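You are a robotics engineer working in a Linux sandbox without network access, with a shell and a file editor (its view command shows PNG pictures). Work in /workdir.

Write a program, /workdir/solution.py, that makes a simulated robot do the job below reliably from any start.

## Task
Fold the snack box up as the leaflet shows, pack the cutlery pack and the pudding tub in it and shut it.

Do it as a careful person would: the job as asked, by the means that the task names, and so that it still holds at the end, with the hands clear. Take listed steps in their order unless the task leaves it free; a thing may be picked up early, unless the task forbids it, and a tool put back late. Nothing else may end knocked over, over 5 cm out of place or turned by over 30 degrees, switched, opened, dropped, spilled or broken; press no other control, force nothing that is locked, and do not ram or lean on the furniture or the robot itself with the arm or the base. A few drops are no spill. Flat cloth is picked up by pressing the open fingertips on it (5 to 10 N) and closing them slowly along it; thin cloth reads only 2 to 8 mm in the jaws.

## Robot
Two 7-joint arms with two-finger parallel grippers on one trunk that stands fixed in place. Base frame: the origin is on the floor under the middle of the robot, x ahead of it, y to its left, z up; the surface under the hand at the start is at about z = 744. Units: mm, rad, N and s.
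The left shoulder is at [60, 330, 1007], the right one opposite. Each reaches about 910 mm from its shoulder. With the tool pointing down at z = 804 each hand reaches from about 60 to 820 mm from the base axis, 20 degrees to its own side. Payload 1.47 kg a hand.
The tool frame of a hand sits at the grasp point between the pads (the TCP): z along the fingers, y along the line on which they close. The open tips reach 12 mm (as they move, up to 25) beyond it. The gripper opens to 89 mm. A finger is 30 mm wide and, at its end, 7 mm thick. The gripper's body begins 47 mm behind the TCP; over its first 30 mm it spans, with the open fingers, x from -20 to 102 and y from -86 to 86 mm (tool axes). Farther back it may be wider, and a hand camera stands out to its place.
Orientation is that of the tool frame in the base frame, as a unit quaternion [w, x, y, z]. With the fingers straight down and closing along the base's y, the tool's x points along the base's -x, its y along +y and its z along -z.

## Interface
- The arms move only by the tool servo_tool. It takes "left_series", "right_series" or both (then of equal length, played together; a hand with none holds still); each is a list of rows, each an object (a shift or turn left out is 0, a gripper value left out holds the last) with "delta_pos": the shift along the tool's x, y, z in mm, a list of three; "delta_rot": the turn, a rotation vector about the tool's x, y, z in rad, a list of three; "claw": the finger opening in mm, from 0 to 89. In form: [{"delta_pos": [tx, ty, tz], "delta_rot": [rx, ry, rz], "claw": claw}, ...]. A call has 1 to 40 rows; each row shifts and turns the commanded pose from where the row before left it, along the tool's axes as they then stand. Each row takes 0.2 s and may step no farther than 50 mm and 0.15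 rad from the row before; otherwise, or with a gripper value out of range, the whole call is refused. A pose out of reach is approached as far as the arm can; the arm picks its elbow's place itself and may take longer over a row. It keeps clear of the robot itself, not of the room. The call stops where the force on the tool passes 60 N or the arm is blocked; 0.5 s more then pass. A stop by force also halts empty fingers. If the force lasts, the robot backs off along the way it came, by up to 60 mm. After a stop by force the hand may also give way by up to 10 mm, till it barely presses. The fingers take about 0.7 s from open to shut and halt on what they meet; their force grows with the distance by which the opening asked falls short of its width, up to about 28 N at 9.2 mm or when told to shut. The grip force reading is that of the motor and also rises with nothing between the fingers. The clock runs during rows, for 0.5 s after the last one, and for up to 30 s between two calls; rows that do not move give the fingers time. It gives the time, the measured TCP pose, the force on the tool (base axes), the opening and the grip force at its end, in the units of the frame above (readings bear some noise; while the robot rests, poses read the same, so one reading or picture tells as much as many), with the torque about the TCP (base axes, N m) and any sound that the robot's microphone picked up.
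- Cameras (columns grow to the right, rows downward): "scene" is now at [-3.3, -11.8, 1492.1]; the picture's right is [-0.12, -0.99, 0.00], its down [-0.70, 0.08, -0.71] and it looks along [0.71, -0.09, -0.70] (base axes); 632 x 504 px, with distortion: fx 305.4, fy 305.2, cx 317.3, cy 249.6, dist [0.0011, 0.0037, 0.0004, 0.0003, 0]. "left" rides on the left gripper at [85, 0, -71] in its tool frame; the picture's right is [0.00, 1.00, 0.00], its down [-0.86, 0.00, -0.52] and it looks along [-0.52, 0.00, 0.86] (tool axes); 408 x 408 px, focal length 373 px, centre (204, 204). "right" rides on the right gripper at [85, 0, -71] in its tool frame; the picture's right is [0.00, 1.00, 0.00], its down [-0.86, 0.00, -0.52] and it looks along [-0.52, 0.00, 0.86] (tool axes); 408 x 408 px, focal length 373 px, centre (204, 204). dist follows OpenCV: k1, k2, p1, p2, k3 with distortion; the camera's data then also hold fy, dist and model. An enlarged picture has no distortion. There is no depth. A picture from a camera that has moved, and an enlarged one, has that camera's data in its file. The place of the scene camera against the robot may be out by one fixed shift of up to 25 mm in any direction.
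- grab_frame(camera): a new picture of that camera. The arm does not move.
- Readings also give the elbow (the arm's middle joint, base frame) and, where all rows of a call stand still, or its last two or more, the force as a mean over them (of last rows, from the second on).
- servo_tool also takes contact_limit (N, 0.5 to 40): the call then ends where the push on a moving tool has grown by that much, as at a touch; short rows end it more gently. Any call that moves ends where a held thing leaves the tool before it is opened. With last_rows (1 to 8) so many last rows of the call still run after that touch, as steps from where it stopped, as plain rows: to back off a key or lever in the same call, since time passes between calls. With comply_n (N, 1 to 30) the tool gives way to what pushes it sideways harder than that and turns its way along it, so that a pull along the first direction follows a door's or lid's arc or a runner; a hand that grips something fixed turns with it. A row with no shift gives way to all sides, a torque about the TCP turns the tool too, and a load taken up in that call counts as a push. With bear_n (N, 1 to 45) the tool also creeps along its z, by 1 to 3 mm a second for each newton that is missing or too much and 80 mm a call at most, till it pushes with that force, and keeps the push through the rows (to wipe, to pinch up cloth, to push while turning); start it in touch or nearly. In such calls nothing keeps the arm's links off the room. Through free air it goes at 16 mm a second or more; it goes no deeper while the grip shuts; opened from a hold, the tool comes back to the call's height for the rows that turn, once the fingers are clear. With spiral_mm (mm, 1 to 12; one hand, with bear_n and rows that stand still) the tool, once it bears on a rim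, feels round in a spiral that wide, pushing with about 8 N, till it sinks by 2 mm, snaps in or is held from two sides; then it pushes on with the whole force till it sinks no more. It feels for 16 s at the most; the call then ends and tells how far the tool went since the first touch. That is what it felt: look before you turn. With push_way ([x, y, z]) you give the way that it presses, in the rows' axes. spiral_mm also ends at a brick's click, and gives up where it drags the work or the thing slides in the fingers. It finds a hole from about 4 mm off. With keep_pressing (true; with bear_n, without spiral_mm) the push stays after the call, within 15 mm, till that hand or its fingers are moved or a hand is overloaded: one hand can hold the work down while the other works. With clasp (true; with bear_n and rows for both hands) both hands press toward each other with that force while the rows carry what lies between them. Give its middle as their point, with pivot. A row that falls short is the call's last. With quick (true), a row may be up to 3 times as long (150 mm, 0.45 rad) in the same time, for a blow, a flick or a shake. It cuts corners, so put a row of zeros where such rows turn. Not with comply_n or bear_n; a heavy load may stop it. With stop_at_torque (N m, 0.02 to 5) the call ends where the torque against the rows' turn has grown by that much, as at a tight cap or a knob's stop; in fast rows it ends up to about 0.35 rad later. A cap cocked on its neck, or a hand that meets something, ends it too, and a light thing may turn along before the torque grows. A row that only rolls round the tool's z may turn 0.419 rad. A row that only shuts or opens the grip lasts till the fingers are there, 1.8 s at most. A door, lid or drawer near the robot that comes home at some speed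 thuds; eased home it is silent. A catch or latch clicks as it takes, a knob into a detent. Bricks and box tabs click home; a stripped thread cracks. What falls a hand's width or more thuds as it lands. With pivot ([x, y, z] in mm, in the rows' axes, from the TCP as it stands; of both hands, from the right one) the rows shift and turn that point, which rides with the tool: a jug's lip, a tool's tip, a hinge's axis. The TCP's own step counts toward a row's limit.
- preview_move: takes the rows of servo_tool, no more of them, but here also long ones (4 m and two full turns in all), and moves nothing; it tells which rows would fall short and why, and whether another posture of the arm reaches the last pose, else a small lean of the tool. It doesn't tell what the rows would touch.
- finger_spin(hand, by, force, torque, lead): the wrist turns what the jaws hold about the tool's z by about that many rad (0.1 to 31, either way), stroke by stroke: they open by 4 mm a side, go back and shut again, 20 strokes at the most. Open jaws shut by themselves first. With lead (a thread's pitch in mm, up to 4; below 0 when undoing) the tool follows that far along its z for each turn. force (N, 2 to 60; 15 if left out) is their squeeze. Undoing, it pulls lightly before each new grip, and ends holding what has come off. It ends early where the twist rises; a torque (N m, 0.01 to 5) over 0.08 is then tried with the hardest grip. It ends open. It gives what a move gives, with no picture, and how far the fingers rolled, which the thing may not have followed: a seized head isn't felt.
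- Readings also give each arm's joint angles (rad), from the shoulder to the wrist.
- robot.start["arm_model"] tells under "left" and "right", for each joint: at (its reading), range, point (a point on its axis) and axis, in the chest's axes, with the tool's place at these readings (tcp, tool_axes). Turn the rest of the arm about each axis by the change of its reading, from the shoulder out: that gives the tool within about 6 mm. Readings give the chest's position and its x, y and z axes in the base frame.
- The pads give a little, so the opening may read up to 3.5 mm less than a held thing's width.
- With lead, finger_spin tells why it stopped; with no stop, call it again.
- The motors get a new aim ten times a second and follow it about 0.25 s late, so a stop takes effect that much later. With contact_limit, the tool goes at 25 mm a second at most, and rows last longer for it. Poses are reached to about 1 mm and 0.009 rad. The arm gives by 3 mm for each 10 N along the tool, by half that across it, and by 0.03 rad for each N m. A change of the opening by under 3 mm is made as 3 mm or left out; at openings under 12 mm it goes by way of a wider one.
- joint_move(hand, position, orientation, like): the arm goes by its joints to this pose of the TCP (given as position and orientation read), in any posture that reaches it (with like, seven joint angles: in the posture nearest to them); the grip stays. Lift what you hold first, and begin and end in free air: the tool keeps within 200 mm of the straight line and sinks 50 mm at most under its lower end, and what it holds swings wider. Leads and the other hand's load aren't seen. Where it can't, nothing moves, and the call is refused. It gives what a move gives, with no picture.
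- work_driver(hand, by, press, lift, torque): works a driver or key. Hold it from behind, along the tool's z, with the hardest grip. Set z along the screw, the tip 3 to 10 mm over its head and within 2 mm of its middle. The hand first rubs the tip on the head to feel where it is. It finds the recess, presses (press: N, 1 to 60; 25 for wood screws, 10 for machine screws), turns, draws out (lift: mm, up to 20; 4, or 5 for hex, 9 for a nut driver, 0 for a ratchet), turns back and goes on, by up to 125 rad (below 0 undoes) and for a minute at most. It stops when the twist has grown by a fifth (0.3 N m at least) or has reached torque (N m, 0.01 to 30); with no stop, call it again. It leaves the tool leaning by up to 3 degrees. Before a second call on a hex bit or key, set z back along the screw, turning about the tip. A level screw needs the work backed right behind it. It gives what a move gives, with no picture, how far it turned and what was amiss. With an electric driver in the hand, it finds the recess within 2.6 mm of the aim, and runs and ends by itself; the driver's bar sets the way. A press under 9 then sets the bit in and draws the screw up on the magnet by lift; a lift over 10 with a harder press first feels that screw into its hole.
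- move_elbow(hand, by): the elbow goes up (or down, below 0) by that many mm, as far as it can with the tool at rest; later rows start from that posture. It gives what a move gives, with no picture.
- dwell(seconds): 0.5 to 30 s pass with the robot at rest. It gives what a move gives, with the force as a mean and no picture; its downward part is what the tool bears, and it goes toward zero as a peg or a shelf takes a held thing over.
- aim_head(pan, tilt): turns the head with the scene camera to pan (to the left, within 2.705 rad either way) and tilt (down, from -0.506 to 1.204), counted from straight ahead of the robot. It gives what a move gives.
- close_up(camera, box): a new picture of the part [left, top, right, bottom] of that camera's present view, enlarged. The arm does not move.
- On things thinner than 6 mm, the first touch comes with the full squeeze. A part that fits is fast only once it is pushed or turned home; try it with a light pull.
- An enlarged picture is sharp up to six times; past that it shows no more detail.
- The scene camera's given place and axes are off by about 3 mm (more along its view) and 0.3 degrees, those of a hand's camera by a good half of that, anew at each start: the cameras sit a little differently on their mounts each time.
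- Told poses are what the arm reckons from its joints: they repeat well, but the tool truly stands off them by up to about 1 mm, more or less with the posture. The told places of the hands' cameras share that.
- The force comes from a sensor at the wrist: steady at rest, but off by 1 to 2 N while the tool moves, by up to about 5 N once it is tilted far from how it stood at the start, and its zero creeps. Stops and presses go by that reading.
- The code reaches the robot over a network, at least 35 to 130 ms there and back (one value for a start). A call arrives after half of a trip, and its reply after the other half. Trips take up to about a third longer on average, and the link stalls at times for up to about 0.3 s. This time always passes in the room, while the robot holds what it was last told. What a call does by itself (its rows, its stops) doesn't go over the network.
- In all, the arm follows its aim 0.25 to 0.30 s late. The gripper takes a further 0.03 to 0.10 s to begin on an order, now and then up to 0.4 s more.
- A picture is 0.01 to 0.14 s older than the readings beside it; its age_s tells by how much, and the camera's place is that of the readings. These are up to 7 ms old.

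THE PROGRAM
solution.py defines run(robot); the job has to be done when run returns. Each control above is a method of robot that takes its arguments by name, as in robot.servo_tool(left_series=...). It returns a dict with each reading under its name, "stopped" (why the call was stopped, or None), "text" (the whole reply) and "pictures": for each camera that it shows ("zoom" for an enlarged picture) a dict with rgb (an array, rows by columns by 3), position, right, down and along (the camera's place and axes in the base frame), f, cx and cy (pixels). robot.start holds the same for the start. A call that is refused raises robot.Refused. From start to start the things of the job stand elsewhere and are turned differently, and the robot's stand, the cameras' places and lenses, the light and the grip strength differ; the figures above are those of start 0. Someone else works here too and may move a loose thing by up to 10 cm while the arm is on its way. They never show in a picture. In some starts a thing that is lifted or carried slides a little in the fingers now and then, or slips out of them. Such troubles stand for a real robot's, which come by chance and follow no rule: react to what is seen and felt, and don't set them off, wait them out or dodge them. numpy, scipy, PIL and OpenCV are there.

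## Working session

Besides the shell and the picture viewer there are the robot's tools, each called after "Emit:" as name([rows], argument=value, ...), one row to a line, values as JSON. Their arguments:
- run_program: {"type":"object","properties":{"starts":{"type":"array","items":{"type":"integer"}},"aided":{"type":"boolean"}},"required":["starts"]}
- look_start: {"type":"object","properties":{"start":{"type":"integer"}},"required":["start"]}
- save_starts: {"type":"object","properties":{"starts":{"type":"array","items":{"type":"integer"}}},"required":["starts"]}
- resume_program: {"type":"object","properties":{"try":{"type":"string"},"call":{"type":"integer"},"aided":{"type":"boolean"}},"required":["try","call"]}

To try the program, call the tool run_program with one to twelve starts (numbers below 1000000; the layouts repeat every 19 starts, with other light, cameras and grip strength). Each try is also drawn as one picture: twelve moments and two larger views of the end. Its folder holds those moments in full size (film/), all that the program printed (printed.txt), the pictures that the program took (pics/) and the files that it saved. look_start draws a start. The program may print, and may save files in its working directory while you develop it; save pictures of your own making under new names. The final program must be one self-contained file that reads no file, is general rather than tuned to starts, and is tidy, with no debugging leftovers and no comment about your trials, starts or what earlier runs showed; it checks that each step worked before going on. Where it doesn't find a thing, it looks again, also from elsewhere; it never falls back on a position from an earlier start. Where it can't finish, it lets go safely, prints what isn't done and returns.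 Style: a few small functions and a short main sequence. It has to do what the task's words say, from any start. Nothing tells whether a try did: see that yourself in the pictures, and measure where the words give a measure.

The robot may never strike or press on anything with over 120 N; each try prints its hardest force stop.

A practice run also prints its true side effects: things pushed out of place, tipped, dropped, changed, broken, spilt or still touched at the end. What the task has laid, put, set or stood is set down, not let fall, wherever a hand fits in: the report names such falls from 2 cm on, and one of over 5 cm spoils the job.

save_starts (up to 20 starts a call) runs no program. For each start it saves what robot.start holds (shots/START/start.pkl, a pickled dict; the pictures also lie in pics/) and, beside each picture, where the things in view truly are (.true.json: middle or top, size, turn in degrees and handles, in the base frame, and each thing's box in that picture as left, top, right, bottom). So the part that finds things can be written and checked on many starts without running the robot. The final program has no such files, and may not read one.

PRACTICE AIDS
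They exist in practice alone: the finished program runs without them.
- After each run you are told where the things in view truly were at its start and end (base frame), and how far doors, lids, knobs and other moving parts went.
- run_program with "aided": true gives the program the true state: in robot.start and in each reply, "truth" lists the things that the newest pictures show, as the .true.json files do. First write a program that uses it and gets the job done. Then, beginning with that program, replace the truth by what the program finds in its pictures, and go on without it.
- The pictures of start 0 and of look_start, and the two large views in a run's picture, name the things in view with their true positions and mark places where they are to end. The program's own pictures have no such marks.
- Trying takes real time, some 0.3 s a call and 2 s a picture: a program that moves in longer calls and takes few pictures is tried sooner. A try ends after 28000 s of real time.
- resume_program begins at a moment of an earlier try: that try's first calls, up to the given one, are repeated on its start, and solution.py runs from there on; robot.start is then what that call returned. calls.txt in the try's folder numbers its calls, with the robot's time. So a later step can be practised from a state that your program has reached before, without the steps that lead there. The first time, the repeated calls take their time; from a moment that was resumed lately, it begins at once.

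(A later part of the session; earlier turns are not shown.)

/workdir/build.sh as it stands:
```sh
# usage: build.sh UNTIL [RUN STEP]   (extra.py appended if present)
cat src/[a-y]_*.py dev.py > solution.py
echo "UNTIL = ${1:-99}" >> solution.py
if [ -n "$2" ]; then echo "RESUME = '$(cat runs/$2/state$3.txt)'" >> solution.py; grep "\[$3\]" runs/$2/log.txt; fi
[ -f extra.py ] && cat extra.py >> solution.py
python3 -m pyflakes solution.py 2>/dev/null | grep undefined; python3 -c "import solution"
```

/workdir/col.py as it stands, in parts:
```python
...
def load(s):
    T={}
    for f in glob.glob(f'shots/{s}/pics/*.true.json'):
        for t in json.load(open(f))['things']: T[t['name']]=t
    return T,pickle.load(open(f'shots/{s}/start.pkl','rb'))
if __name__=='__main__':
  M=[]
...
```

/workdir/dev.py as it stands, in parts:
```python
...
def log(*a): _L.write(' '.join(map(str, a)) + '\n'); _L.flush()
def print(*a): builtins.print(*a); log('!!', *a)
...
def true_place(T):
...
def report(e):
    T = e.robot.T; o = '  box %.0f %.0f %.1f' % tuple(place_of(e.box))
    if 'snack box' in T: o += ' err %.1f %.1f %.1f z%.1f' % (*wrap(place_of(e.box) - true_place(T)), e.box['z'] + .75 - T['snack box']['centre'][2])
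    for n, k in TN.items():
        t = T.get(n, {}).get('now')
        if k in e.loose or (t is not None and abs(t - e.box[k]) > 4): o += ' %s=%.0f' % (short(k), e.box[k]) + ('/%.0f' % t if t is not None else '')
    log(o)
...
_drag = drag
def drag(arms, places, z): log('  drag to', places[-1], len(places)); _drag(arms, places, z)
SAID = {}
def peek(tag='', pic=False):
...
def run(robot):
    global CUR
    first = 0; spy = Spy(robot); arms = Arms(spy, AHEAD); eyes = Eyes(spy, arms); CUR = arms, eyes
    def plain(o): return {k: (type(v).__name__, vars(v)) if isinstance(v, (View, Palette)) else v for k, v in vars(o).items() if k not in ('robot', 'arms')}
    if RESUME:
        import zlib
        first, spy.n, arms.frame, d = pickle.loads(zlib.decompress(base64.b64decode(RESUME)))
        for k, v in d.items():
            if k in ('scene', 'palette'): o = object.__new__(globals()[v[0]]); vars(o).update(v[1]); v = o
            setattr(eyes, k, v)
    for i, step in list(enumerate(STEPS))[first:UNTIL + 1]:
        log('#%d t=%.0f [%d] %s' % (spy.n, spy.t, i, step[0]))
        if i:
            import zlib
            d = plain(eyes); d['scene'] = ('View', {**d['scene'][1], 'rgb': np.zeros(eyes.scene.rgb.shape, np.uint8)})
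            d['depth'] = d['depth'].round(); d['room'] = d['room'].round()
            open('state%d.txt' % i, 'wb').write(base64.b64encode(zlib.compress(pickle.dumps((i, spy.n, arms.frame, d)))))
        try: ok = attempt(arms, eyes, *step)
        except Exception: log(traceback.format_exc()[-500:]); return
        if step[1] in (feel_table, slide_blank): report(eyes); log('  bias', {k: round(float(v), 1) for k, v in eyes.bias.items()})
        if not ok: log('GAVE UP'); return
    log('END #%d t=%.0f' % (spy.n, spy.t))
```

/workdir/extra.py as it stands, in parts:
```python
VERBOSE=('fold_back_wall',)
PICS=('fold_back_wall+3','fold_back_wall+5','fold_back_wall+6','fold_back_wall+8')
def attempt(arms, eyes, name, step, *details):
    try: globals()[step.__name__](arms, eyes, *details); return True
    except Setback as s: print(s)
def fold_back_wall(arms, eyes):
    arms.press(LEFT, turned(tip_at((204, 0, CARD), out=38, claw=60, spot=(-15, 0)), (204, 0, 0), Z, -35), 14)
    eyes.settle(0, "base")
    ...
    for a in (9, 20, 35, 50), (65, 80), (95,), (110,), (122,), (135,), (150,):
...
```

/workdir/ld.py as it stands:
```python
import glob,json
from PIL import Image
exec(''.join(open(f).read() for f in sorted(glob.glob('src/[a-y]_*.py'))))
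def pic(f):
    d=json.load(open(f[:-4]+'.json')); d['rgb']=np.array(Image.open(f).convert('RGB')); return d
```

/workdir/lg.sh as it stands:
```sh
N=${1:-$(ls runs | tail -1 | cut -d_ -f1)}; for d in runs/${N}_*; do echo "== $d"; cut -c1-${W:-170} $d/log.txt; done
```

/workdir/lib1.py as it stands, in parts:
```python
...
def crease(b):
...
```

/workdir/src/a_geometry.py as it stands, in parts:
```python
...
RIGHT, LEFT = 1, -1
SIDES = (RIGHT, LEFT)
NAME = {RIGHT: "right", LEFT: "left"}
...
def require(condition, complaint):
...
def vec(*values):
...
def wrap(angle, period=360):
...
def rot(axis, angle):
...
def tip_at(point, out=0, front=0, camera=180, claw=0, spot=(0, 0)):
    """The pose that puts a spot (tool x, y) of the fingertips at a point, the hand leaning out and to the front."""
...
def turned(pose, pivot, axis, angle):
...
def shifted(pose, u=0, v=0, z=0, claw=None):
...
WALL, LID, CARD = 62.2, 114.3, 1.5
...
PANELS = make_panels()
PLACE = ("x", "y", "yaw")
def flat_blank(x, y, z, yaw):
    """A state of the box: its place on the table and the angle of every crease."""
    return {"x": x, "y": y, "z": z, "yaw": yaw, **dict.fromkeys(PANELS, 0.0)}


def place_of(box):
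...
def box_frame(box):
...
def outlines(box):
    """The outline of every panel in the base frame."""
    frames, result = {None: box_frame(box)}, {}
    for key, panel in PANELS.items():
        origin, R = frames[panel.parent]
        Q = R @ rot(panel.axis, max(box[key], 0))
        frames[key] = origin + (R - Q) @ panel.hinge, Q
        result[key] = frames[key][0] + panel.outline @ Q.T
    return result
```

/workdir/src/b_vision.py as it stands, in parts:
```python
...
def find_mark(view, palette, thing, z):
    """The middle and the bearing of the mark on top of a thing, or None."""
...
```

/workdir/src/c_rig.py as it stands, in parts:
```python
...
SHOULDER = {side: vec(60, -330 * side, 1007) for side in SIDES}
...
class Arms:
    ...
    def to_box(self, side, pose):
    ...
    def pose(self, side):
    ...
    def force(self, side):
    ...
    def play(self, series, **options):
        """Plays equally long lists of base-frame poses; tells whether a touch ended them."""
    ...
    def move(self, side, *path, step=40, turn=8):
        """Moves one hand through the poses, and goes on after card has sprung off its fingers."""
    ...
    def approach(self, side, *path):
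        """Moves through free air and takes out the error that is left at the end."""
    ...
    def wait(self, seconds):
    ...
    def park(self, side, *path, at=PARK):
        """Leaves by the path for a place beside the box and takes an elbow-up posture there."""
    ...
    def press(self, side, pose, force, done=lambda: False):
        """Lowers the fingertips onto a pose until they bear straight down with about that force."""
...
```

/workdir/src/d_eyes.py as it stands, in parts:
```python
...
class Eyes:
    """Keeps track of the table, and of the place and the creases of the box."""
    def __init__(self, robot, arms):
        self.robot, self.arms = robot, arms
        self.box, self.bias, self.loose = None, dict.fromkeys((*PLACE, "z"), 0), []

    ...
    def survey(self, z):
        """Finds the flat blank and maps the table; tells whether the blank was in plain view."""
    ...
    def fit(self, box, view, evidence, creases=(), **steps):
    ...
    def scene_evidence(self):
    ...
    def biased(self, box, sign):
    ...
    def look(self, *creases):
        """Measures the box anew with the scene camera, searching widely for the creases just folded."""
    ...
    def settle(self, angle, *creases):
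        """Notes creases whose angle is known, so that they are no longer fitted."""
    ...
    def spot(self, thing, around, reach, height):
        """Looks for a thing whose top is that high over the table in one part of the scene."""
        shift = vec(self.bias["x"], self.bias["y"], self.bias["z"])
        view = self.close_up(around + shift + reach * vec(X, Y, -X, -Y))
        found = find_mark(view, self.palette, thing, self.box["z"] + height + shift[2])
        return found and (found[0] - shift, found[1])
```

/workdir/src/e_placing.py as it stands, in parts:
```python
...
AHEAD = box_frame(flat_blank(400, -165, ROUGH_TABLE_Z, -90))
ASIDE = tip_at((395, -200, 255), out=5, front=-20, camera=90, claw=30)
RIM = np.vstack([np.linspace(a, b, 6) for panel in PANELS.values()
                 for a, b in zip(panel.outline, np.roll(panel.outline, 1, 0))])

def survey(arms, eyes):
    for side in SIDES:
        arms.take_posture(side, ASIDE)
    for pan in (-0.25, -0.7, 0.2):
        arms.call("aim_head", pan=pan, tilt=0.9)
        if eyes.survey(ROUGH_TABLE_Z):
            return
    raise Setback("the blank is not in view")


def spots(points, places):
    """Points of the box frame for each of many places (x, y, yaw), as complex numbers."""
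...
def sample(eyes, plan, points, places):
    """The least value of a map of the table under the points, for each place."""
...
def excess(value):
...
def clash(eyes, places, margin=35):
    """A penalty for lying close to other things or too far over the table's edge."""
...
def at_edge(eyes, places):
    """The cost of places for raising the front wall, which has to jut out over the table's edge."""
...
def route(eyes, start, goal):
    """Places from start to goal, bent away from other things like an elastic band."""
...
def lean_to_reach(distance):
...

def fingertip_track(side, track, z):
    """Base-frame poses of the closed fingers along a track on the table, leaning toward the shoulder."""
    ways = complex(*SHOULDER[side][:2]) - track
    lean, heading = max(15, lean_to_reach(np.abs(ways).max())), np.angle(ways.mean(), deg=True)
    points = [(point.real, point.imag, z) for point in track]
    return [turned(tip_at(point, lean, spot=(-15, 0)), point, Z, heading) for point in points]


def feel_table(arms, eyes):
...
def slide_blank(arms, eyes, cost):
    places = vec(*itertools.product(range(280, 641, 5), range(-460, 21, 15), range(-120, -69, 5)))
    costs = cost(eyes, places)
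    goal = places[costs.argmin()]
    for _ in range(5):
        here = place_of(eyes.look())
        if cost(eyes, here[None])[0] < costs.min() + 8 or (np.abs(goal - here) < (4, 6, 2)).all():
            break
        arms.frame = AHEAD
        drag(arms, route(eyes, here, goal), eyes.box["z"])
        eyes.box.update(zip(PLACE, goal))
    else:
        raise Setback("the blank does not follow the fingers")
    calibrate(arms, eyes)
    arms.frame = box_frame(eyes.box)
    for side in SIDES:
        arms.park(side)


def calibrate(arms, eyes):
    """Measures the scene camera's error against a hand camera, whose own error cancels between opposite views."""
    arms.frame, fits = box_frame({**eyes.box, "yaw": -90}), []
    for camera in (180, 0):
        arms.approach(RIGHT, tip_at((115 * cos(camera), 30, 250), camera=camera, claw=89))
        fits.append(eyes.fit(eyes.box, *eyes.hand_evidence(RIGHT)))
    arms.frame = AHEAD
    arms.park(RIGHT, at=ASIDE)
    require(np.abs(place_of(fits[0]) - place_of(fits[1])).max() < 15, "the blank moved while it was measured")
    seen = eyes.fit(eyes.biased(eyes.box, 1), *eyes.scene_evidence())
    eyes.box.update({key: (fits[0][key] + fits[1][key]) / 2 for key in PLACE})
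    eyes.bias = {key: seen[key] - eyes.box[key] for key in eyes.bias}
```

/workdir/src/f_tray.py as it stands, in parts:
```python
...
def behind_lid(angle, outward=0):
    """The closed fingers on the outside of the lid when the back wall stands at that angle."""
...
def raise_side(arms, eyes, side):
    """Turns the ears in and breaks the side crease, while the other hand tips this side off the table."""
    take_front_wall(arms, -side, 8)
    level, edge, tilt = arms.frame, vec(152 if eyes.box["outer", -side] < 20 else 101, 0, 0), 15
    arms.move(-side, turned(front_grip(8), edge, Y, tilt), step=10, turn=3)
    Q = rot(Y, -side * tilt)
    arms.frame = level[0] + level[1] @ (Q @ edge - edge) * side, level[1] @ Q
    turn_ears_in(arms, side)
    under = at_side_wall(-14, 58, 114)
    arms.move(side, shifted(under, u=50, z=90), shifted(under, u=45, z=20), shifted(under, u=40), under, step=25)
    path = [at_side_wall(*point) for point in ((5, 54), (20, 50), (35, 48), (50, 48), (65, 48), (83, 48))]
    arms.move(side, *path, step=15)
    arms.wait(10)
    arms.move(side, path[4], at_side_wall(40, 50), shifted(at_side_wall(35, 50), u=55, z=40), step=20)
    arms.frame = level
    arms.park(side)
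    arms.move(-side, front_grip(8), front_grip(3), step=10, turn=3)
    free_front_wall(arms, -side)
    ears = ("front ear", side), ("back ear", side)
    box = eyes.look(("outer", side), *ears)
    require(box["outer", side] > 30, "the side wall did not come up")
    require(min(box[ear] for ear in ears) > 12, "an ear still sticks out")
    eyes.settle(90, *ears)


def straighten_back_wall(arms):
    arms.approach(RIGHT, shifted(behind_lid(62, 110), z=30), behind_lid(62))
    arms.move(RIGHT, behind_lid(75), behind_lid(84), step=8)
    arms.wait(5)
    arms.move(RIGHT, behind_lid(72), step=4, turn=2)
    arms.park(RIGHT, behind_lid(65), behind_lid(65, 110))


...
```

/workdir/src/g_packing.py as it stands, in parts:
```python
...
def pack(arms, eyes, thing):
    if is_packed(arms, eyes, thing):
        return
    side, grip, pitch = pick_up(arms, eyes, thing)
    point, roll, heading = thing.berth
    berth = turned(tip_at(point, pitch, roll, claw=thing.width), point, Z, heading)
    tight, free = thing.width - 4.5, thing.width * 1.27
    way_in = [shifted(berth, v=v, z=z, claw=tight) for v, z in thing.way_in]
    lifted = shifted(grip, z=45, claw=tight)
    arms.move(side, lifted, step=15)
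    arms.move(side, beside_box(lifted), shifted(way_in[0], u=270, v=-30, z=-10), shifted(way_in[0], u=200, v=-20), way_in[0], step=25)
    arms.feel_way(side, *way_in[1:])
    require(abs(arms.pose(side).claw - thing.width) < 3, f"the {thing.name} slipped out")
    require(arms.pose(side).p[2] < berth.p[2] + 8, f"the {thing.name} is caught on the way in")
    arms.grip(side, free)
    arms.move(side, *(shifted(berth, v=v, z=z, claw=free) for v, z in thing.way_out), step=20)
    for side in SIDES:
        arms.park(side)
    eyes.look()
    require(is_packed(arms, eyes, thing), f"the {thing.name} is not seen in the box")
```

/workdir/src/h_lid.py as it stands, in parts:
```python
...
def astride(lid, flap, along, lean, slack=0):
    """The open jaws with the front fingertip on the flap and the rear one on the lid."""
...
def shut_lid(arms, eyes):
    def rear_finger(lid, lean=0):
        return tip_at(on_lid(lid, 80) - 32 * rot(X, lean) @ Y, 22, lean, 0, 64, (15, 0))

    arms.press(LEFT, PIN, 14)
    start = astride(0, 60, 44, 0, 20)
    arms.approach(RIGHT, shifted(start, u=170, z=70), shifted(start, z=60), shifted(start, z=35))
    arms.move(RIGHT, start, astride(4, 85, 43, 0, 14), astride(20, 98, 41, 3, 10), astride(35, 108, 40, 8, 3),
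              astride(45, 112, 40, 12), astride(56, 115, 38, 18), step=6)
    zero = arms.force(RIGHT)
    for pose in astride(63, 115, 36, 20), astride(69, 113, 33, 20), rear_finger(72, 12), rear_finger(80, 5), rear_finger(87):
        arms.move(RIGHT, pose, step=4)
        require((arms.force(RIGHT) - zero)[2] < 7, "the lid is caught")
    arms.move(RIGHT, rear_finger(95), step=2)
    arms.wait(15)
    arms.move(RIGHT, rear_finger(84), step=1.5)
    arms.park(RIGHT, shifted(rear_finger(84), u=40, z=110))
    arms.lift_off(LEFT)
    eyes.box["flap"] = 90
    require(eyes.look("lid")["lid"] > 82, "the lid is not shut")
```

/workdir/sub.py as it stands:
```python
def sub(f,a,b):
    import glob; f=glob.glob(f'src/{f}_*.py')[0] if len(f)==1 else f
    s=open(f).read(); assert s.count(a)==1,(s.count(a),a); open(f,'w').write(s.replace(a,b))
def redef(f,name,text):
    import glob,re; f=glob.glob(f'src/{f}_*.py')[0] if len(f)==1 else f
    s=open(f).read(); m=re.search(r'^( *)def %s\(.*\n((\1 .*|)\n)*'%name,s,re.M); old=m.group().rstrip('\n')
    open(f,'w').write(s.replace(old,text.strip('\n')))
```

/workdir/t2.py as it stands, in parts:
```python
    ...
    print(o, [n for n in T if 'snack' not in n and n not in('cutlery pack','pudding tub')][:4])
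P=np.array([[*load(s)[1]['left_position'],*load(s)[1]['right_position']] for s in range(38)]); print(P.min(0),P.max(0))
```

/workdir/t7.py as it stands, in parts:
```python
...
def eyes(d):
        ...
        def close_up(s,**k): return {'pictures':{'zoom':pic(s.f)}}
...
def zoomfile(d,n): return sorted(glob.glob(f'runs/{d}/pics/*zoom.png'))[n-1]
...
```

View /workdir/m.png

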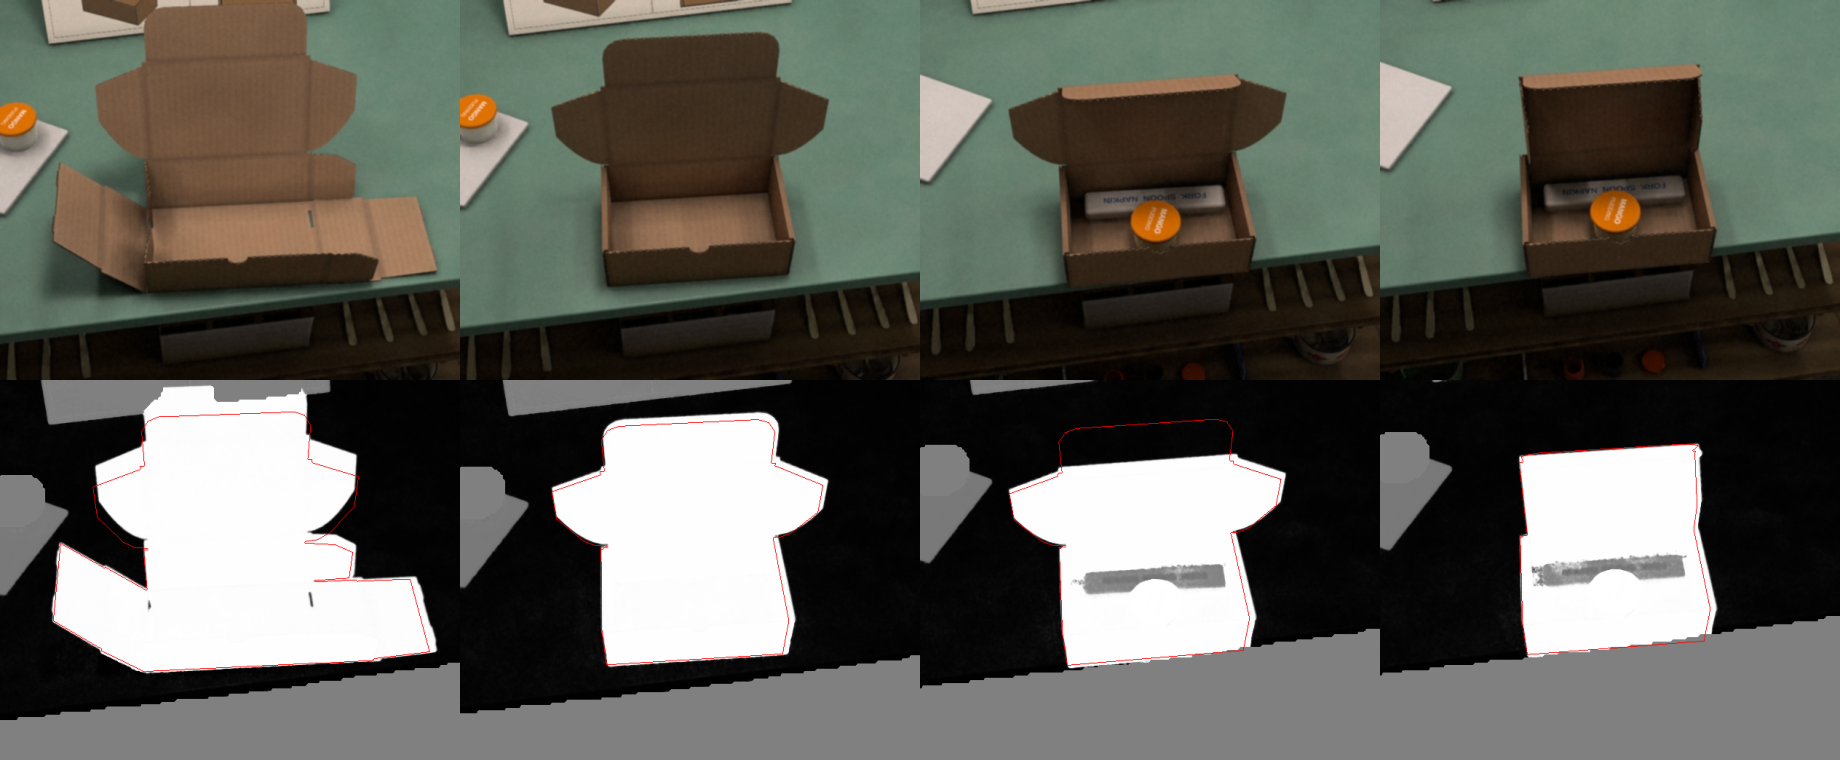

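```bash
cd /workdir && python3 - <<'E'
from sub import *
sub('a','''    """A state of the box: its place on the table and the angle of every crease."""
    return {"x": x, "y": y, "z": z, "yaw": yaw, **dict.fromkeys(PANELS, 0.0)}''','''    """A state of the box: its place on the table, its apparent size and the angle of every crease."""
    return {"x": x, "y": y, "z": z, "yaw": yaw, "size": 1.0, **dict.fromkeys(PANELS, 0.0)}''')
sub('a','''    frames, result = {None: box_frame(box)}, {}
''','''    origin, R = box_frame(box)
    frames, result = {None: (origin, R * box["size"])}, {}
''')
sub('d','dict.fromkeys((*PLACE, "z"), 0)','dict.fromkeys((*PLACE, "size"), 0)')
sub('d','''        shift = vec(self.bias["x"], self.bias["y"], self.bias["z"])
        view = self.close_up(around + shift + reach * vec(X, Y, -X, -Y))
        found = find_mark(view, self.palette, thing, self.box["z"] + height + shift[2])
''','''        seen = self.biased(self.box, 1)
        shift = self.scene.position + (box_frame(seen)[0] - self.scene.position) / seen["size"] - box_frame(self.box)[0]
        view = self.close_up(around + shift + reach * vec(X, Y, -X, -Y))
        found = find_mark(view, self.palette, thing, self.box["z"] + height + shift[2])
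''')
sub('e','*eyes.scene_evidence())\n    eyes.box.update','*eyes.scene_evidence(), size=0.03)\n    eyes.box.update')
E
cat > t8.py <<'E'
from t7 import *
import time
for d in sys.argv[1:]:
    e,L=eyes(d); i0=[i for i,l in enumerate(L) if l[2]==('base',)][0]
    n,b,cr,loose,bias,T=L[i0]; b['size']=1; bias.pop('z',0); bias.setdefault('size',0); e.bias=bias; e.box=b; e.loose=[]; e.robot.f=zoomfile(d,n-1)
    seen=e.fit(e.biased(b,1),*e.scene_evidence(),size=.03); e.bias={k:seen[k]-b[k] for k in bias}; print(d,{k:round(v,3) for k,v in e.bias.items()})
    for n,b,cr,loose,_,T in L[i0:]:
        e.robot.f=zoomfile(d,n); e.box={**b,'size':1}; e.loose=loose; t=time.time(); e.look(*cr)
        print('  ',cr[:1],np.round(wrap(place_of(e.box)-true_place(T)),1),{k:round(e.box[k]) for k in loose if isinstance(k,str)},'%.1fs'%(time.time()-t))
E
python3 t8.py 058_start48 058_start50 058_start54
```

```text
058_start48 {'x': np.float64(19.75), 'y': np.float64(-2.875), 'yaw': np.float64(0.281), 'size': 0.026}
   ('base',) [-0.   0.4 -0. ] {'base': 0} 0.1s
   ('base',) [-8.8  2.  -0.4] {'base': 28} 0.2s
   ('back',) [-0.5  1.1 -0. ] {'back': 87} 0.2s
   (('outer', -1),) [-0.5  0.5  0.2] {'back': 63, 'lid': 4} 0.3s
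   (('outer', 1),) [-1.1  2.1 -0.3] {'back': 64, 'lid': 3} 0.3s
   () [-1.9  1.1 -0.3] {'back': 61, 'lid': 1} 0.2s
   () [-1.8  1.6  0.2] {'back': 63, 'lid': -6} 0.2s
058_start50 {'x': np.float64(6.125), 'y': np.float64(-6.375), 'yaw': np.float64(-0.234), 'size': 0.023}
   ('base',) [ 0.4 -1.3  0.1] {'base': 0} 0.1s
   ('base',) [-9.  -0.2 -0. ] {'base': 30} 0.2s
   ('back',) [ 0.  -1.5  0.2] {'back': 86} 0.2s
   (('outer', -1),) [-0.1 -2.   0.4] {'back': 68, 'lid': 0} 0.3s
   (('outer', 1),) [-0.6 -0.8 -0.1] {'back': 65, 'lid': 5} 0.3s
   () [ 1.9 -2.2 -0. ] {'lid': 0} 0.1s
   () [ 0.  -1.2 -0.6] {'lid': 0} 0.1s
   () [ 1.  -1.7 -0.2] {'lid': 0} 0.3s
   () [ 1.2 -1.2 -0.4] {'lid': 0} 0.1s
   () [ 1.2 -1.2 -0.4] {'lid': 0} 0.1s
   ('flap',) [-1.1 -0.9 -0.3] {'lid': 0, 'flap': 43} 0.2s
   (('wing', 1),) [-0.8 -0.9 -0.6] {'lid': 0, 'flap': 43} 0.2s
   (('wing', -1),) [ 2.8 -1.9  0.8] {'lid': 0, 'flap': 59} 0.2s
   () [-34.7   1.2  -0.6] {'lid': 0, 'flap': 37} 0.2s
   ('lid',) [-1.  -0.8  0.1] {'lid': 57, 'flap': 41} 0.3s
   () [-1.  -0.8  0. ] {'lid': 56, 'flap': 43} 0.3s
   ('lid',) [-0.9 -0.6  0.2] {'lid': 56, 'flap': 90} 0.2s
058_start54 {'x': np.float64(9.5), 'y': np.float64(1.125), 'yaw': np.float64(0.0), 'size': 0.029}
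   ('base',) [-0.2  1.  -0.1] {'base': 0} 0.1s
   ('base',) [-10.2   2.   -0.1] {'base': 30} 0.1s
   ('back',) [-0.9  1.1 -0. ] {'back': 88} 0.2s
   (('outer', -1),) [-1.2  0.8  0.1] {'back': 64, 'lid': 5} 0.3s
   (('outer', 1),) [-1.4  1.1 -0. ] {'back': 66, 'lid': 3} 0.3s
   () [-2.4  0.2  0.1] {'back': 68, 'lid': 3} 0.2s
   () [-11.9   6.4  -2.6] {'back': 77, 'lid': 5} 0.2s
```

```bash
cd /workdir && python3 - <<'E'
from sub import *
sub('dev.py',"            setattr(eyes, k, v)\n","            setattr(eyes, k, v)\n        if 'size' not in eyes.box: eyes.box['size'] = 1.; eyes.bias.pop('z'); eyes.bias['size'] = .025\n")
E
cat > att.py <<'E'
def attempt(arms, eyes, name, step, *details):
    try: globals()[step.__name__](arms, eyes, *details); return True
    except Setback as s: print(s)
E
cat att.py - > extra.py <<'E'
def drag(arms, places, z, r, F):
    across = r * rot(Z, -90 - places[:, 2].mean()) @ X
    tracks = {side: fingertip_track(side, spots(vec(side * across), places)[:, 0], z + CARD) for side in SIDES}
    for side in SIDES:
        first = arms.to_box(side, tracks[side][0])
        arms.move(side, shifted(first, u=30, z=130))
        arms.press(side, first, F)
        sag = arms.aim[side].p - tracks[side][0].p
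        points = np.vstack([np.linspace(a.p, b.p, 4)[1:] for a, b in zip(tracks[side], tracks[side][1:])])
        tracks[side] = [arms.aim[side]._replace(p=point + sag) for point in points]
    n=len(points)
    for k in range(3):
        arms.play({s:t[k*n//3:(k+1)*n//3] for s,t in tracks.items()}); peek('mu '+str([round(np.hypot(*arms.force(s)[:2])/arms.force(s)[2],2) for s in SIDES]).replace('np.float64',''))
    arms.play({side: [shifted(tracks[side][-1], z=z) for z in (6, 15, 50, 90)] for side in SIDES})
    for side in SIDES:
        arms.park(side, at=ASIDE)
def slide_blank(arms,eyes,cost):
    for d,r,F in (((-40,60,0),100,7),((0,0,-25),100,7),((0,0,-25),150,7),((0,0,25),150,14),((40,0,0),150,14)):
        here=place_of(eyes.look()); arms.frame=AHEAD; log(d,r,F)
        drag(arms,np.linspace(here,here+d,4),eyes.box['z'],r,F); eyes.box.update(zip(PLACE,here+d))
    eyes.look()
E
sh build.sh 2 058_start54 2
```

```text
#16 t=39 [2] slide the blank to the table's edge
```

Emit:
resume_program(try="058_start54", call=16, aided=true)

```text
start 54: the program ran to its end; ended at 207 s after 114 calls; force stops 0; side effects: none; picture: runs/061_start54/film.png
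truly, at the start (base frame, mm): snack box middle [620.0, -347.0, 744.0], turned -43.0 degrees; cutlery pack middle [705.0, 94.0, 760.0], turned -96.0 degrees; snack box inside top [623.0, -344.0, 745.0], turned -43.0 degrees; pudding tub middle [771.0, -26.0, 769.0], turned 176.0 degrees; snack box left front ear middle [469.0, -327.0, 744.0], turned to -0.0 degrees (shut 90.0, open 0.0); snack box front wall middle [559.0, -413.0, 744.0], turned to 0.0 degrees (shut 90.0, open 0.0); snack box left lid wing middle [656.0, -137.0, 744.0], turned to 0.0 degrees (shut 90.0, open 0.0); snack box left inner wall middle [474.0, -213.0, 744.0], turned to -0.0 degrees (shut 90.0, open 0.0); snack box left back ear middle [588.0, -198.0, 744.0], turned to 0.0 degrees (shut 90.0, open 0.0); snack box left outer wall middle [523.0, -258.0, 744.0], turned to -0.0 degrees (shut 90.0, open 0.0); white kitchen board middle [742.0, 56.0, 747.0], turned 176.0 degrees; snack box left wall top middle [498.0, -235.0, 744.0], turned to -0.0 degrees (shut 90.0, open 0.0); snack box right front ear middle [652.0, -496.0, 744.0], turned to -0.0 degrees (shut 90.0, open 0.0); snack box back wall middle [681.0, -281.0, 744.0], turned to -0.0 degrees (shut 90.0, open 0.0); snack box right outer wall middle [717.0, -437.0, 744.0], turned to -0.0 degrees (shut 90.0, open 0.0); snack box lid middle [740.0, -216.0, 744.0], turned to 0.0 degrees (shut 90.0, open 0.0)
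truly, at the end (base frame, mm): snack box middle [617.0, -294.0, 744.0], turned -48.0 degrees; cutlery pack middle [702.0, 141.0, 760.0], turned -100.0 degrees; snack box inside top [620.0, -291.0, 745.0], turned -48.0 degrees; pudding tub middle [761.0, 17.0, 769.0], turned 172.0 degrees
truly, parts that move: snack box left front ear turns from 90 (shut) to 0 (open) degrees: -0 at the start, -0 to -0 on the way, 0 at the end; snack box front wall turns from 90 (shut) to 0 (open) degrees: 0 at the start, 0 to 0 on the way, -0 at the end; snack box left lid wing turns from 90 (shut) to 0 (open) degrees: 0 at the start, 0 to 0 on the way, 0 at the end; snack box left inner wall turns from 90 (shut) to 0 (open) degrees: -0 at the start, -0 to -0 on the way, -0 at the end; snack box left back ear turns from 90 (shut) to 0 (open) degrees: 0 at the start, 0 to 0 on the way, -0 at the end; snack box left outer wall turns from 90 (shut) to 0 (open) degrees: -0 at the start, -0 to -0 on the way, -0 at the end; snack box left wall top turns from 90 (shut) to 0 (open) degrees: -0 at the start, -0 to -0 on the way, 0 at the end; snack box right front ear turns from 90 (shut) to 0 (open) degrees: -0 at the start, -0 to -0 on the way, -0 at the end
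```

```bash
cd /workdir && sh lg.sh
```

```text
== runs/061_start54
#16 t=0 [2] slide the blank to the table's edge
  box 621 -349 -42.8 err 0.6 -1.6 0.2 z0.1
(-40, 60, 0) 100 7
   mu [(0.36), (0.63)] r F2.1,0.7,6.1 l F-2.2,0.8,3.7
   mu [(0.46), (0.55)] r F2.9,0.9,6.6 l F-1.9,0.9,3.8
   mu [(0.62), (0.34)] r F3.1,1.7,5.7 l F-1.2,0.8,4.3
  box 582 -292 -43.5 err 0.1 -0.6 -0.5 z0.1
(0, 0, -25) 100 7
   mu [(0.67), (0.81)] r F-1.2,3.7,5.8 l F-0.7,-5.2,6.5
   mu [(0.64), (0.75)] r F-0.2,3.4,5.3 l F0.5,-5.5,7.4
   mu [(0.6), (0.7)] r F0.9,3.3,5.7 l F1.5,-5.1,7.6
  box 583 -292 -48.9 err 0.1 -0.1 0.1 z0.1
(0, 0, -25) 150 7
   mu [(0.61), (0.78)] r F0.0,3.1,5.1 l F-0.7,-4.3,5.6
   mu [(0.53), (0.77)] r F-0.2,2.9,5.5 l F1.2,-4.0,5.4
   mu [(0.62), (0.85)] r F0.5,3.5,5.7 l F1.7,-4.6,5.8
  box 583 -293 -66.6 err 0.1 -0.9 0.4 z0.1
(0, 0, 25) 150 14
   mu [(0.53), (0.59)] r F-0.5,-7.0,13.2 l F-0.1,5.8,9.9
   mu [(0.57), (0.5)] r F0.2,-7.7,13.4 l F0.2,5.8,11.5
   mu [(0.53), (0.63)] r F0.5,-6.8,12.9 l F0.9,6.6,10.6
  box 582 -294 -48.2 err 0.1 -0.6 -0.2 z0.1
(40, 0, 0) 150 14
   mu [(0.41), (0.56)] r F0.6,-5.6,13.8 l F1.7,-6.6,12.2
   mu [(0.45), (0.59)] r F0.9,-5.9,13.4 l F1.3,-7.2,12.4
   mu [(0.51), (0.71)] r F0.5,-7.0,13.8 l F1.8,-8.2,11.8
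  box 618 -295 -47.8 err 0.6 -0.6 0.2 z0.1
END #130 t=207
```

```bash
cd /workdir && cat t5.py; ls runs | cut -d_ -f1 | uniq -c | awk '$1>3' | tr '\n' ' '; ls -d runs/04[0-9]_* runs/05[0-5]_* | tr '\n' ' ' | sed 's/runs\///g'
```

```text
from ld import *
import sys
M=[]
for d in sys.argv[1:]:
    class R:
        def grab_frame(self,camera): return {'pictures':{'scene':pic(sorted(glob.glob(f'runs/{d}/pics/*scene.png'))[1])}}
    class Ar:
        def upper_arm(s,k): return Arms.upper_arm(s,k)
        def reading(s,k,n): return SHOULDER[k]+(-50,0,290)
    e=Eyes(R(),Ar()); e.survey(748)
    places = vec(*itertools.product(range(280, 641, 5), range(-460, 21, 15), range(-120, -69, 5))); c=at_edge(e,places); g=places[c.argmin()]
    r=route(e,place_of(e.box),g); print(r.round().tolist(),clash(e,r).round())
    im=np.zeros((*e.room.shape,3),np.uint8); im[e.depth>0]=(40,90,40); im[e.room<0]=200
    for p,col in[(p,(255,0,255)) for p in r[::3]]+[(r[0],(0,150,255)),(g,(255,255,0))]:
        z=(spots(RIM,p[None])[0]+1000j)/5; im[z.real.astype(int),z.imag.astype(int)]=col
    M.append(im[20:210,20:300][::-1,::-1])
cv2.imwrite('m.png',cv2.resize(np.hstack(M),None,fx=2,fy=2))
040_start10 041_start10 042_start10 043_start10 044_start10 045_start10 046_start12 047_start10 048_start10 049_start10 050_start10 051_start10 053_start38 053_start44 053_start49 054_start48 054_start49 054_start50 055_start48 
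```

```bash
cd /workdir && ls runs | grep -v start10 | tr '\n' ' '; ls shots | tr '\n' ' '; ls shots/3 shots/3/pics; cat goals.txt; cat t4.py
```

```text
002_start9 013_start15 014_start15 015_start15 046_start12 053_start38 053_start44 053_start49 054_start48 054_start49 054_start50 055_start48 056_start48 056_start50 057_start48 057_start49 057_start50 058_start48 058_start50 058_start54 059_start48 060_start48 061_start54 0 1 10 11 12 13 14 15 16 17 18 19 2 20 21 22 23 24 25 26 27 28 29 3 30 31 32 33 34 35 36 37 4 5 6 7 8 9 shots/3:
pics
start.pkl

shots/3/pics:
000_left.json
000_left.png
000_left.true.json
000_right.json
000_right.png
000_right.true.json
000_scene.json
000_scene.png
000_scene.true.json
[(370, -430, -90), (380, -415, -90), (390, -160, -100), (400, -280, -75), (420, -250, -100), (440, -175, -100), (455, -190, -95), (455, -175, -100), (460, -250, -100), (495, -175, -85), (500, -175, -95), (505, -115, -90), (510, -130, -100), (515, -175, -95), (530, -235, -100), (535, -265, -100), (540, -55, -80), (545, -235, -95)]from ld import *
from col import load
import time,pickle
M=[];G=[]
for s in range(19):
    class R:
        start=load(s)[1]
        def grab_frame(self,camera): return {'pictures':{'scene':pic(sorted(glob.glob('runs/054_start49/pics/*scene.png'))[1])}} if s==11 else load(s+19)[1]
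    e=Eyes(R(),None); t0=time.time(); ok=e.survey(); t1=time.time()
    places = vec(*itertools.product(range(280, 641, 5), range(-460, 21, 15), range(-120, -69, 5))); c=at_edge(e,places); g=places[c.argmin()]
    r=route(e,place_of(e.box),g); G.append(tuple(map(int,g)))
    print(s,ok,place_of(e.box).round(),g,'%.0f clash %.0f here %.0f route'%(c.min(),clash(e,g[None])[0],at_edge(e,r[:1])[0]), '%.1f %.1f'%(t1-t0,time.time()-t1) if s==0 else '')
    im=np.zeros((*e.room.shape,3),np.uint8); im[e.depth>0]=(40,90,40); im[e.room<0]=200
    for p,col in((r[0],(0,150,255)),(g,(255,255,0))):
        z=(spots(RIM,p[None])[0]+1000j)/5; im[z.real.astype(int),z.imag.astype(int)]=col
    M.append(im[30:210,40:300][::-1,::-1])
M.append(M[0]*0); cv2.imwrite('m.png',np.vstack([np.hstack(M[i:i+5]) for i in range(0,20,5)])); open('goals.txt','w').write(str(sorted(set(G))))
```

```bash
cd /workdir && cat > t4.py <<'E'
from ld import *
from col import load
import time,pickle
def eyes(s):
    st=load(s+19)[1]
    class R:
        def grab_frame(self,camera): return {'pictures':{'scene':pic(sorted(glob.glob('runs/054_start49/pics/*scene.png'))[1])}} if s==11 else st
    class Ar:
        def upper_arm(_,k):
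            c=vec(*itertools.product((-100,100),repeat=3))
            if s==11: return np.vstack([SHOULDER[k]+c,SHOULDER[k]+(-50,0,290)+c])
            return np.vstack([SHOULDER[k]+c,st[NAME[k]+'_elbow']+c,st[NAME[k]+'_position']+c*.7+50*Z,st[NAME[k]+'_position']+c*.7+250*Z])
    e=Eyes(R(),Ar()); e.survey(744); return e
if __name__=='__main__':
  M=[];G={}
  for s in range(19):
    e=eyes(s)
    places = vec(*itertools.product(range(280, 641, 5), range(-460, 21, 15), range(-120, -69, 5))); c=at_edge(e,places); g=places[c.argmin()]
    r=route(e,place_of(e.box),g); G[s]=(r,e.room,e.depth)
    print(s,place_of(e.box).round(),g,'%.0f clash %.0f start clash %.0f'%(c.min(),clash(e,g[None])[0],clash(e,r[:1])[0]))
    im=np.zeros((*e.room.shape,3),np.uint8); im[e.depth>0]=(40,90,40); im[e.room<0]=200
    for p,col in((r[0],(0,150,255)),(g,(255,255,0))):
        z=(spots(RIM,p[None])[0]+1000j)/5; im[z.real.astype(int),z.imag.astype(int)]=col
    im=im[30:210,40:300][::-1,::-1].copy(); cv2.putText(im,str(s),(3,15),0,.5,(255,255,255)); M.append(im)
  M.append(M[0]*0); cv2.imwrite('m.png',np.vstack([np.hstack(M[i:i+5]) for i in range(0,20,5)])); pickle.dump(G,open('routes.pkl','wb'))
E
python3 t4.py
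```

```text
0 [ 585. -166.  -94.] [ 515. -175. -100.] 1 clash 0 start clash 49
1 [ 443. -175.  -68.] [ 390. -160. -100.] 1 clash 0 start clash 0
2 [ 518. -140.  -66.] [ 450. -175.  -95.] 1 clash 0 start clash 0
3 [ 546. -228. -104.] [ 455. -175. -100.] 1 clash 0 start clash 38
4 [ 522. -179.  -95.] [ 445. -175. -100.] 1 clash 0 start clash 3
5 [ 556. -386. -106.] [ 555. -175. -100.] 1 clash 0 start clash 0
6 [438. -84. -77.] [ 385. -265.  -85.] 5 clash 0 start clash 42
7 [ 564. -283.  -85.] [ 460. -250. -100.] 2 clash 0 start clash 42
8 [ 558.  -75. -114.] [ 510. -175.  -90.] 2 clash 1 start clash 0
9 [ 448. -168.  -31.] [ 375. -415.  -90.] 7 clash 0 start clash 0
10 [ 491. -200.  -92.] [ 390. -160. -100.] 1 clash 0 start clash 9
11 [ 323. -572.  -83.] [ 325. -400. -110.] 8 clash 0 start clash 21
12 [ 630. -156. -179.] [ 510. -175. -100.] 1 clash 0 start clash 0
13 [ 571. -302. -168.] [ 420. -250. -100.] 2 clash 0 start clash 0
14 [ 606. -212.  -66.] [ 495. -175.  -85.] 3 clash 0 start clash 0
15 [581. -69. -82.] [ 560. -190.  -85.] 3 clash 0 start clash 0
16 [ 624. -350.  -42.] [ 535. -235. -100.] 2 clash 0 start clash 45
17 [ 614. -291. -127.] [ 545. -205. -100.] 1 clash 0 start clash 0
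18 [ 562. -188. -101.] [ 495. -190. -100.] 1 clash 0 start clash 37
```

View /workdir/m.png

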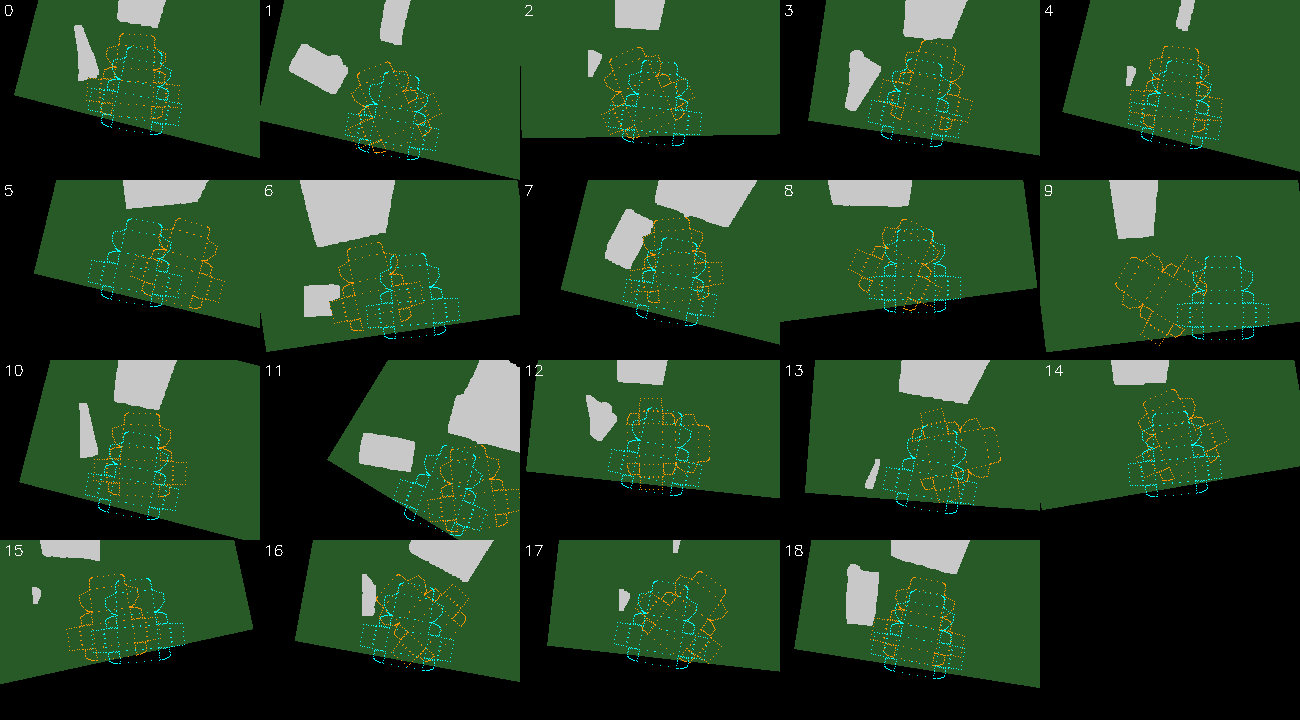

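```bash
cd /workdir && python3 - <<'E'
from sub import *
sub('e','''

def survey(arms, eyes):''','''NOTCHES = (vec((157.5, -62), (157.5, 62)), vec((157.5, -62), (93, 236)), vec((157.5, -62), (115, 124)),
           vec((115, 124), (115, 124)))


def survey(arms, eyes):''')
redef('e','fingertip_track','''
def fingertip_track(side, track, z):
    """Base-frame poses that lead a corner of the closed fingers along a track, leaning toward the shoulder."""
    ways = complex(*SHOULDER[side][:2]) - track
    lean, heading = max(18, lean_to_reach(np.abs(ways).max())), np.angle(ways.mean(), deg=True)
    points = [(point.real, point.imag, z) for point in track]
    return [turned(tip_at(point, lean, -15 * side, spot=(-15, 7 * side)), point, Z, heading) for point in points]
''')
redef('e','drag','''
def choose_notches(eyes, places):
    """Two opposite notches in the blank's rim that both hands can follow through the places."""
    def cost(pair):
        tracks, total = spots(pair, places), 0
        for side, notch, track in zip(SIDES, pair[:, None], tracks.T):
            reach = np.abs(track - complex(*SHOULDER[side][:2]))
            total += (excess(reach.max() - 720) ** 2 + excess(300 - reach.min()) ** 2) / 400
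            total += excess(60 - sample(eyes, eyes.room, notch, places).min()) ** 2 / 20
            depth = sample(eyes, eyes.depth, notch, places)
            total += 10 * excess(15 - depth[0]) + excess(10 - depth.min())
        return total + excess(260 - np.diff(tracks).imag.min()) ** 2 / 400

    return min((pair[::order] * vec((1, 1), (-1, 1)) for pair in NOTCHES for order in (1, -1)), key=cost)


def drag(arms, eyes, places):
    """Slides the blank through the places, caged between two fingertips that bear on the table."""
    arms.frame, series = AHEAD, {}
    for side, track in zip(SIDES, spots(choose_notches(eyes, places), places).T):
        track[-1] += 5 * np.exp(1j * np.angle(track[-1] - track[-2]))
        poses = fingertip_track(side, np.linspace(track[:-1], track[1:], 4).T.ravel(), eyes.box["z"])
        first = arms.to_box(side, poses[0])
        arms.move(side, shifted(first, u=30, z=130))
        arms.press(side, first, 5)
        series[side] = [arms.aim[side]._replace(p=arms.aim[side].p + pose.p - poses[0].p) for pose in poses]
    stopped = arms.play(series)
    require(not stopped, stopped)
    arms.play({side: [shifted(series[side][-1], z=z) for z in (6, 15, 50, 90)] for side in SIDES})
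    for side in SIDES:
        arms.park(side, at=ASIDE)
    eyes.box.update(zip(PLACE, places[-1]))
''')
sub('e','''        arms.frame = AHEAD
        drag(arms, route(eyes, here, goal), eyes.box["z"])
        eyes.box.update(zip(PLACE, goal))
''','''        drag(arms, eyes, route(eyes, here, goal))
''')
sub('dev.py',"def drag(arms, places, z): log('  drag to', places[-1], len(places)); _drag(arms, places, z)","def drag(arms, eyes, places): log('  drag to', places[-1], choose_notches(eyes, places).astype(int).tolist()); _drag(arms, eyes, places)")
E
python3 - <<'E'
from ld import *
import pickle
G=pickle.load(open('routes.pkl','rb'))
class E: bias=dict(x=0,y=0,yaw=0)
for s,(r,E.room,E.depth) in G.items():
    p=choose_notches(E,r); t=spots(p,r)
    print(s,p.tolist(),[round(np.abs(t[:,i]-complex(*SHOULDER[k][:2])).max()) for i,k in enumerate(SIDES)],'sep',round(np.diff(t).imag.min()),'depth',round(sample(E,E.depth,p,r).min()),'room',round(sample(E,E.room,p,r).min()))
for s in SIDES:
    p=fingertip_track(s,np.array([500-300j*s]),0)[0]; L=math.sqrt(55**2-81)-29.8
    print(p.R[:,2].round(2),[(a,b,round((p.p+p.R@vec(a,b,L))[2],1)) for a in(-15,15) for b in(-7,7)])
E
```

```text
0 [[157.5, 62.0], [-157.5, -62.0]] [574, 581] sep 324 depth 20 room 126
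1 [[115.0, 124.0], [-115.0, 124.0]] [550, 618] sep 212 depth 183 room 149
2 [[157.5, 62.0], [-157.5, -62.0]] [582, 488] sep 239 depth 35 room 272
3 [[157.5, -62.0], [-157.5, 62.0]] [390, 718] sep 277 depth 24 room 93
4 [[157.5, 62.0], [-157.5, -62.0]] [510, 541] sep 325 depth 21 room 154
5 [[157.5, 62.0], [-157.5, -62.0]] [558, 729] sep 332 depth 19 room 333
6 [[157.5, 62.0], [-157.5, -62.0]] [485, 509] sep 279 depth 36 room 88
7 [[157.5, 62.0], [-157.5, -62.0]] [590, 630] sep 302 depth 20 room 137
8 [[157.5, 62.0], [-157.5, -62.0]] [512, 559] sep 315 depth 40 room 351
9 [[157.5, -62.0], [-157.5, 62.0]] [492, 698] sep 268 depth 0 room 314
10 [[157.5, 62.0], [-157.5, -62.0]] [487, 527] sep 320 depth 20 room 145
11 [[157.5, -62.0], [-157.5, 62.0]] [462, 799] sep 254 depth 70 room 54
12 [[93.0, 236.0], [-157.5, -62.0]] [667, 841] sep 298 depth 35 room 103
13 [[93.0, 236.0], [-157.5, -62.0]] [581, 847] sep 298 depth 37 room 116
14 [[157.5, -62.0], [-157.5, 62.0]] [556, 655] sep 325 depth 9 room 328
15 [[157.5, 62.0], [-157.5, -62.0]] [613, 562] sep 296 depth 40 room 321
16 [[157.5, -62.0], [-157.5, 62.0]] [662, 734] sep 289 depth 30 room 50
17 [[157.5, 62.0], [-157.5, -62.0]] [523, 755] sep 326 depth 35 room 111
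18 [[157.5, -62.0], [-157.5, 62.0]] [410, 703] sep 285 depth 24 room 69
[ 0.29  0.27 -0.92] [(-15, -7, np.float64(3.6)), (-15, 7, np.float64(0.0)), (15, -7, np.float64(12.6)), (15, 7, np.float64(9.0))]
[ 0.29 -0.27 -0.92] [(-15, -7, np.float64(0.0)), (-15, 7, np.float64(3.6)), (15, -7, np.float64(9.0)), (15, 7, np.float64(12.6))]
```

```bash
cd /workdir && python3 - <<'E'
from sub import *
redef('f','straighten_back_wall','''
def straighten_back_wall(arms, eyes):
    """Nudges the back wall upright again, so that its ears lie below the side wall's top."""
    sagged = min(eyes.box["back"] - 22, 50)
    arms.approach(RIGHT, shifted(behind_lid(sagged, 110), z=50), behind_lid(sagged, 80))
    arms.move(RIGHT, *map(behind_lid, (sagged, 50, 65, 80, 89)), step=12)
    arms.wait(5)
    arms.move(RIGHT, behind_lid(75), step=4, turn=2)
    arms.park(RIGHT, behind_lid(62), behind_lid(62, 110))
    require(eyes.glance()["back"] > 77, "the back wall leans back")
''')
sub('f','straighten_back_wall(arms)','straighten_back_wall(arms, eyes)')
sub('f','''    ears = ("front ear", side), ("back ear", side)
    box = eyes.look(("outer", side), *ears)
    require(box["outer", side] > 30, "the side wall did not come up")
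    require(min(box[ear] for ear in ears) > 12, "an ear still sticks out")
    eyes.settle(90, *ears)
''','''    eyes.settle(90, ("front ear", side))
    box = eyes.look(("outer", side), ("back ear", side))
    require(box["outer", side] > 30 and box["back ear", side] > 60, "the ears or the side wall sprang back")
    eyes.settle(90, ("back ear", side))
''')
redef('d','look','''
    def glance(self, *creases):
        return self.biased(self.fit(self.biased(self.box, 1), *self.scene_evidence(), creases), -1)

    def look(self, *creases):
        """Measures the box anew with the scene camera, searching widely for the creases just folded."""
        self.loose += [crease for crease in creases if crease not in self.loose]
        for _ in range(3):
            before, self.box = self.box, self.glance(*creases)
            if np.abs(place_of(self.box) - place_of(before)).max() < 30:
                break
        self.arms.frame = box_frame(self.box)
        return self.box
''')
sub('g','''    arms.move(side, *(shifted(berth, v=v, z=z, claw=free) for v, z in thing.way_out), step=20)
''','''    way_out = [shifted(berth, v=v, z=z, claw=free) for v, z in thing.way_out]
    arms.move(side, *way_out, shifted(way_out[-1], u=270, v=-20), step=25)
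''')
sub('h','''    start = astride(0, 60, 44, 0, 20)
''','''    start = astride(0, min(eyes.box["flap"], 55), 36, 0, 24)
''')
sub('h','arms.move(RIGHT, start, astride(4,','arms.move(RIGHT, start, astride(0, 62, 41, 0, 20), astride(4,')
sub('dev.py',"    T = e.robot.T; o = '  box","""    T = e.robot.T
    if T and e.box['inner', LEFT] > 80 and 'tuck flap' not in T: e.close_up(outlines(e.box)['flap']); T = e.robot.T = {**T, **e.robot.T}
    o = '  box""")
E
rm extra.py; sh build.sh
```

```text
(no output)
```

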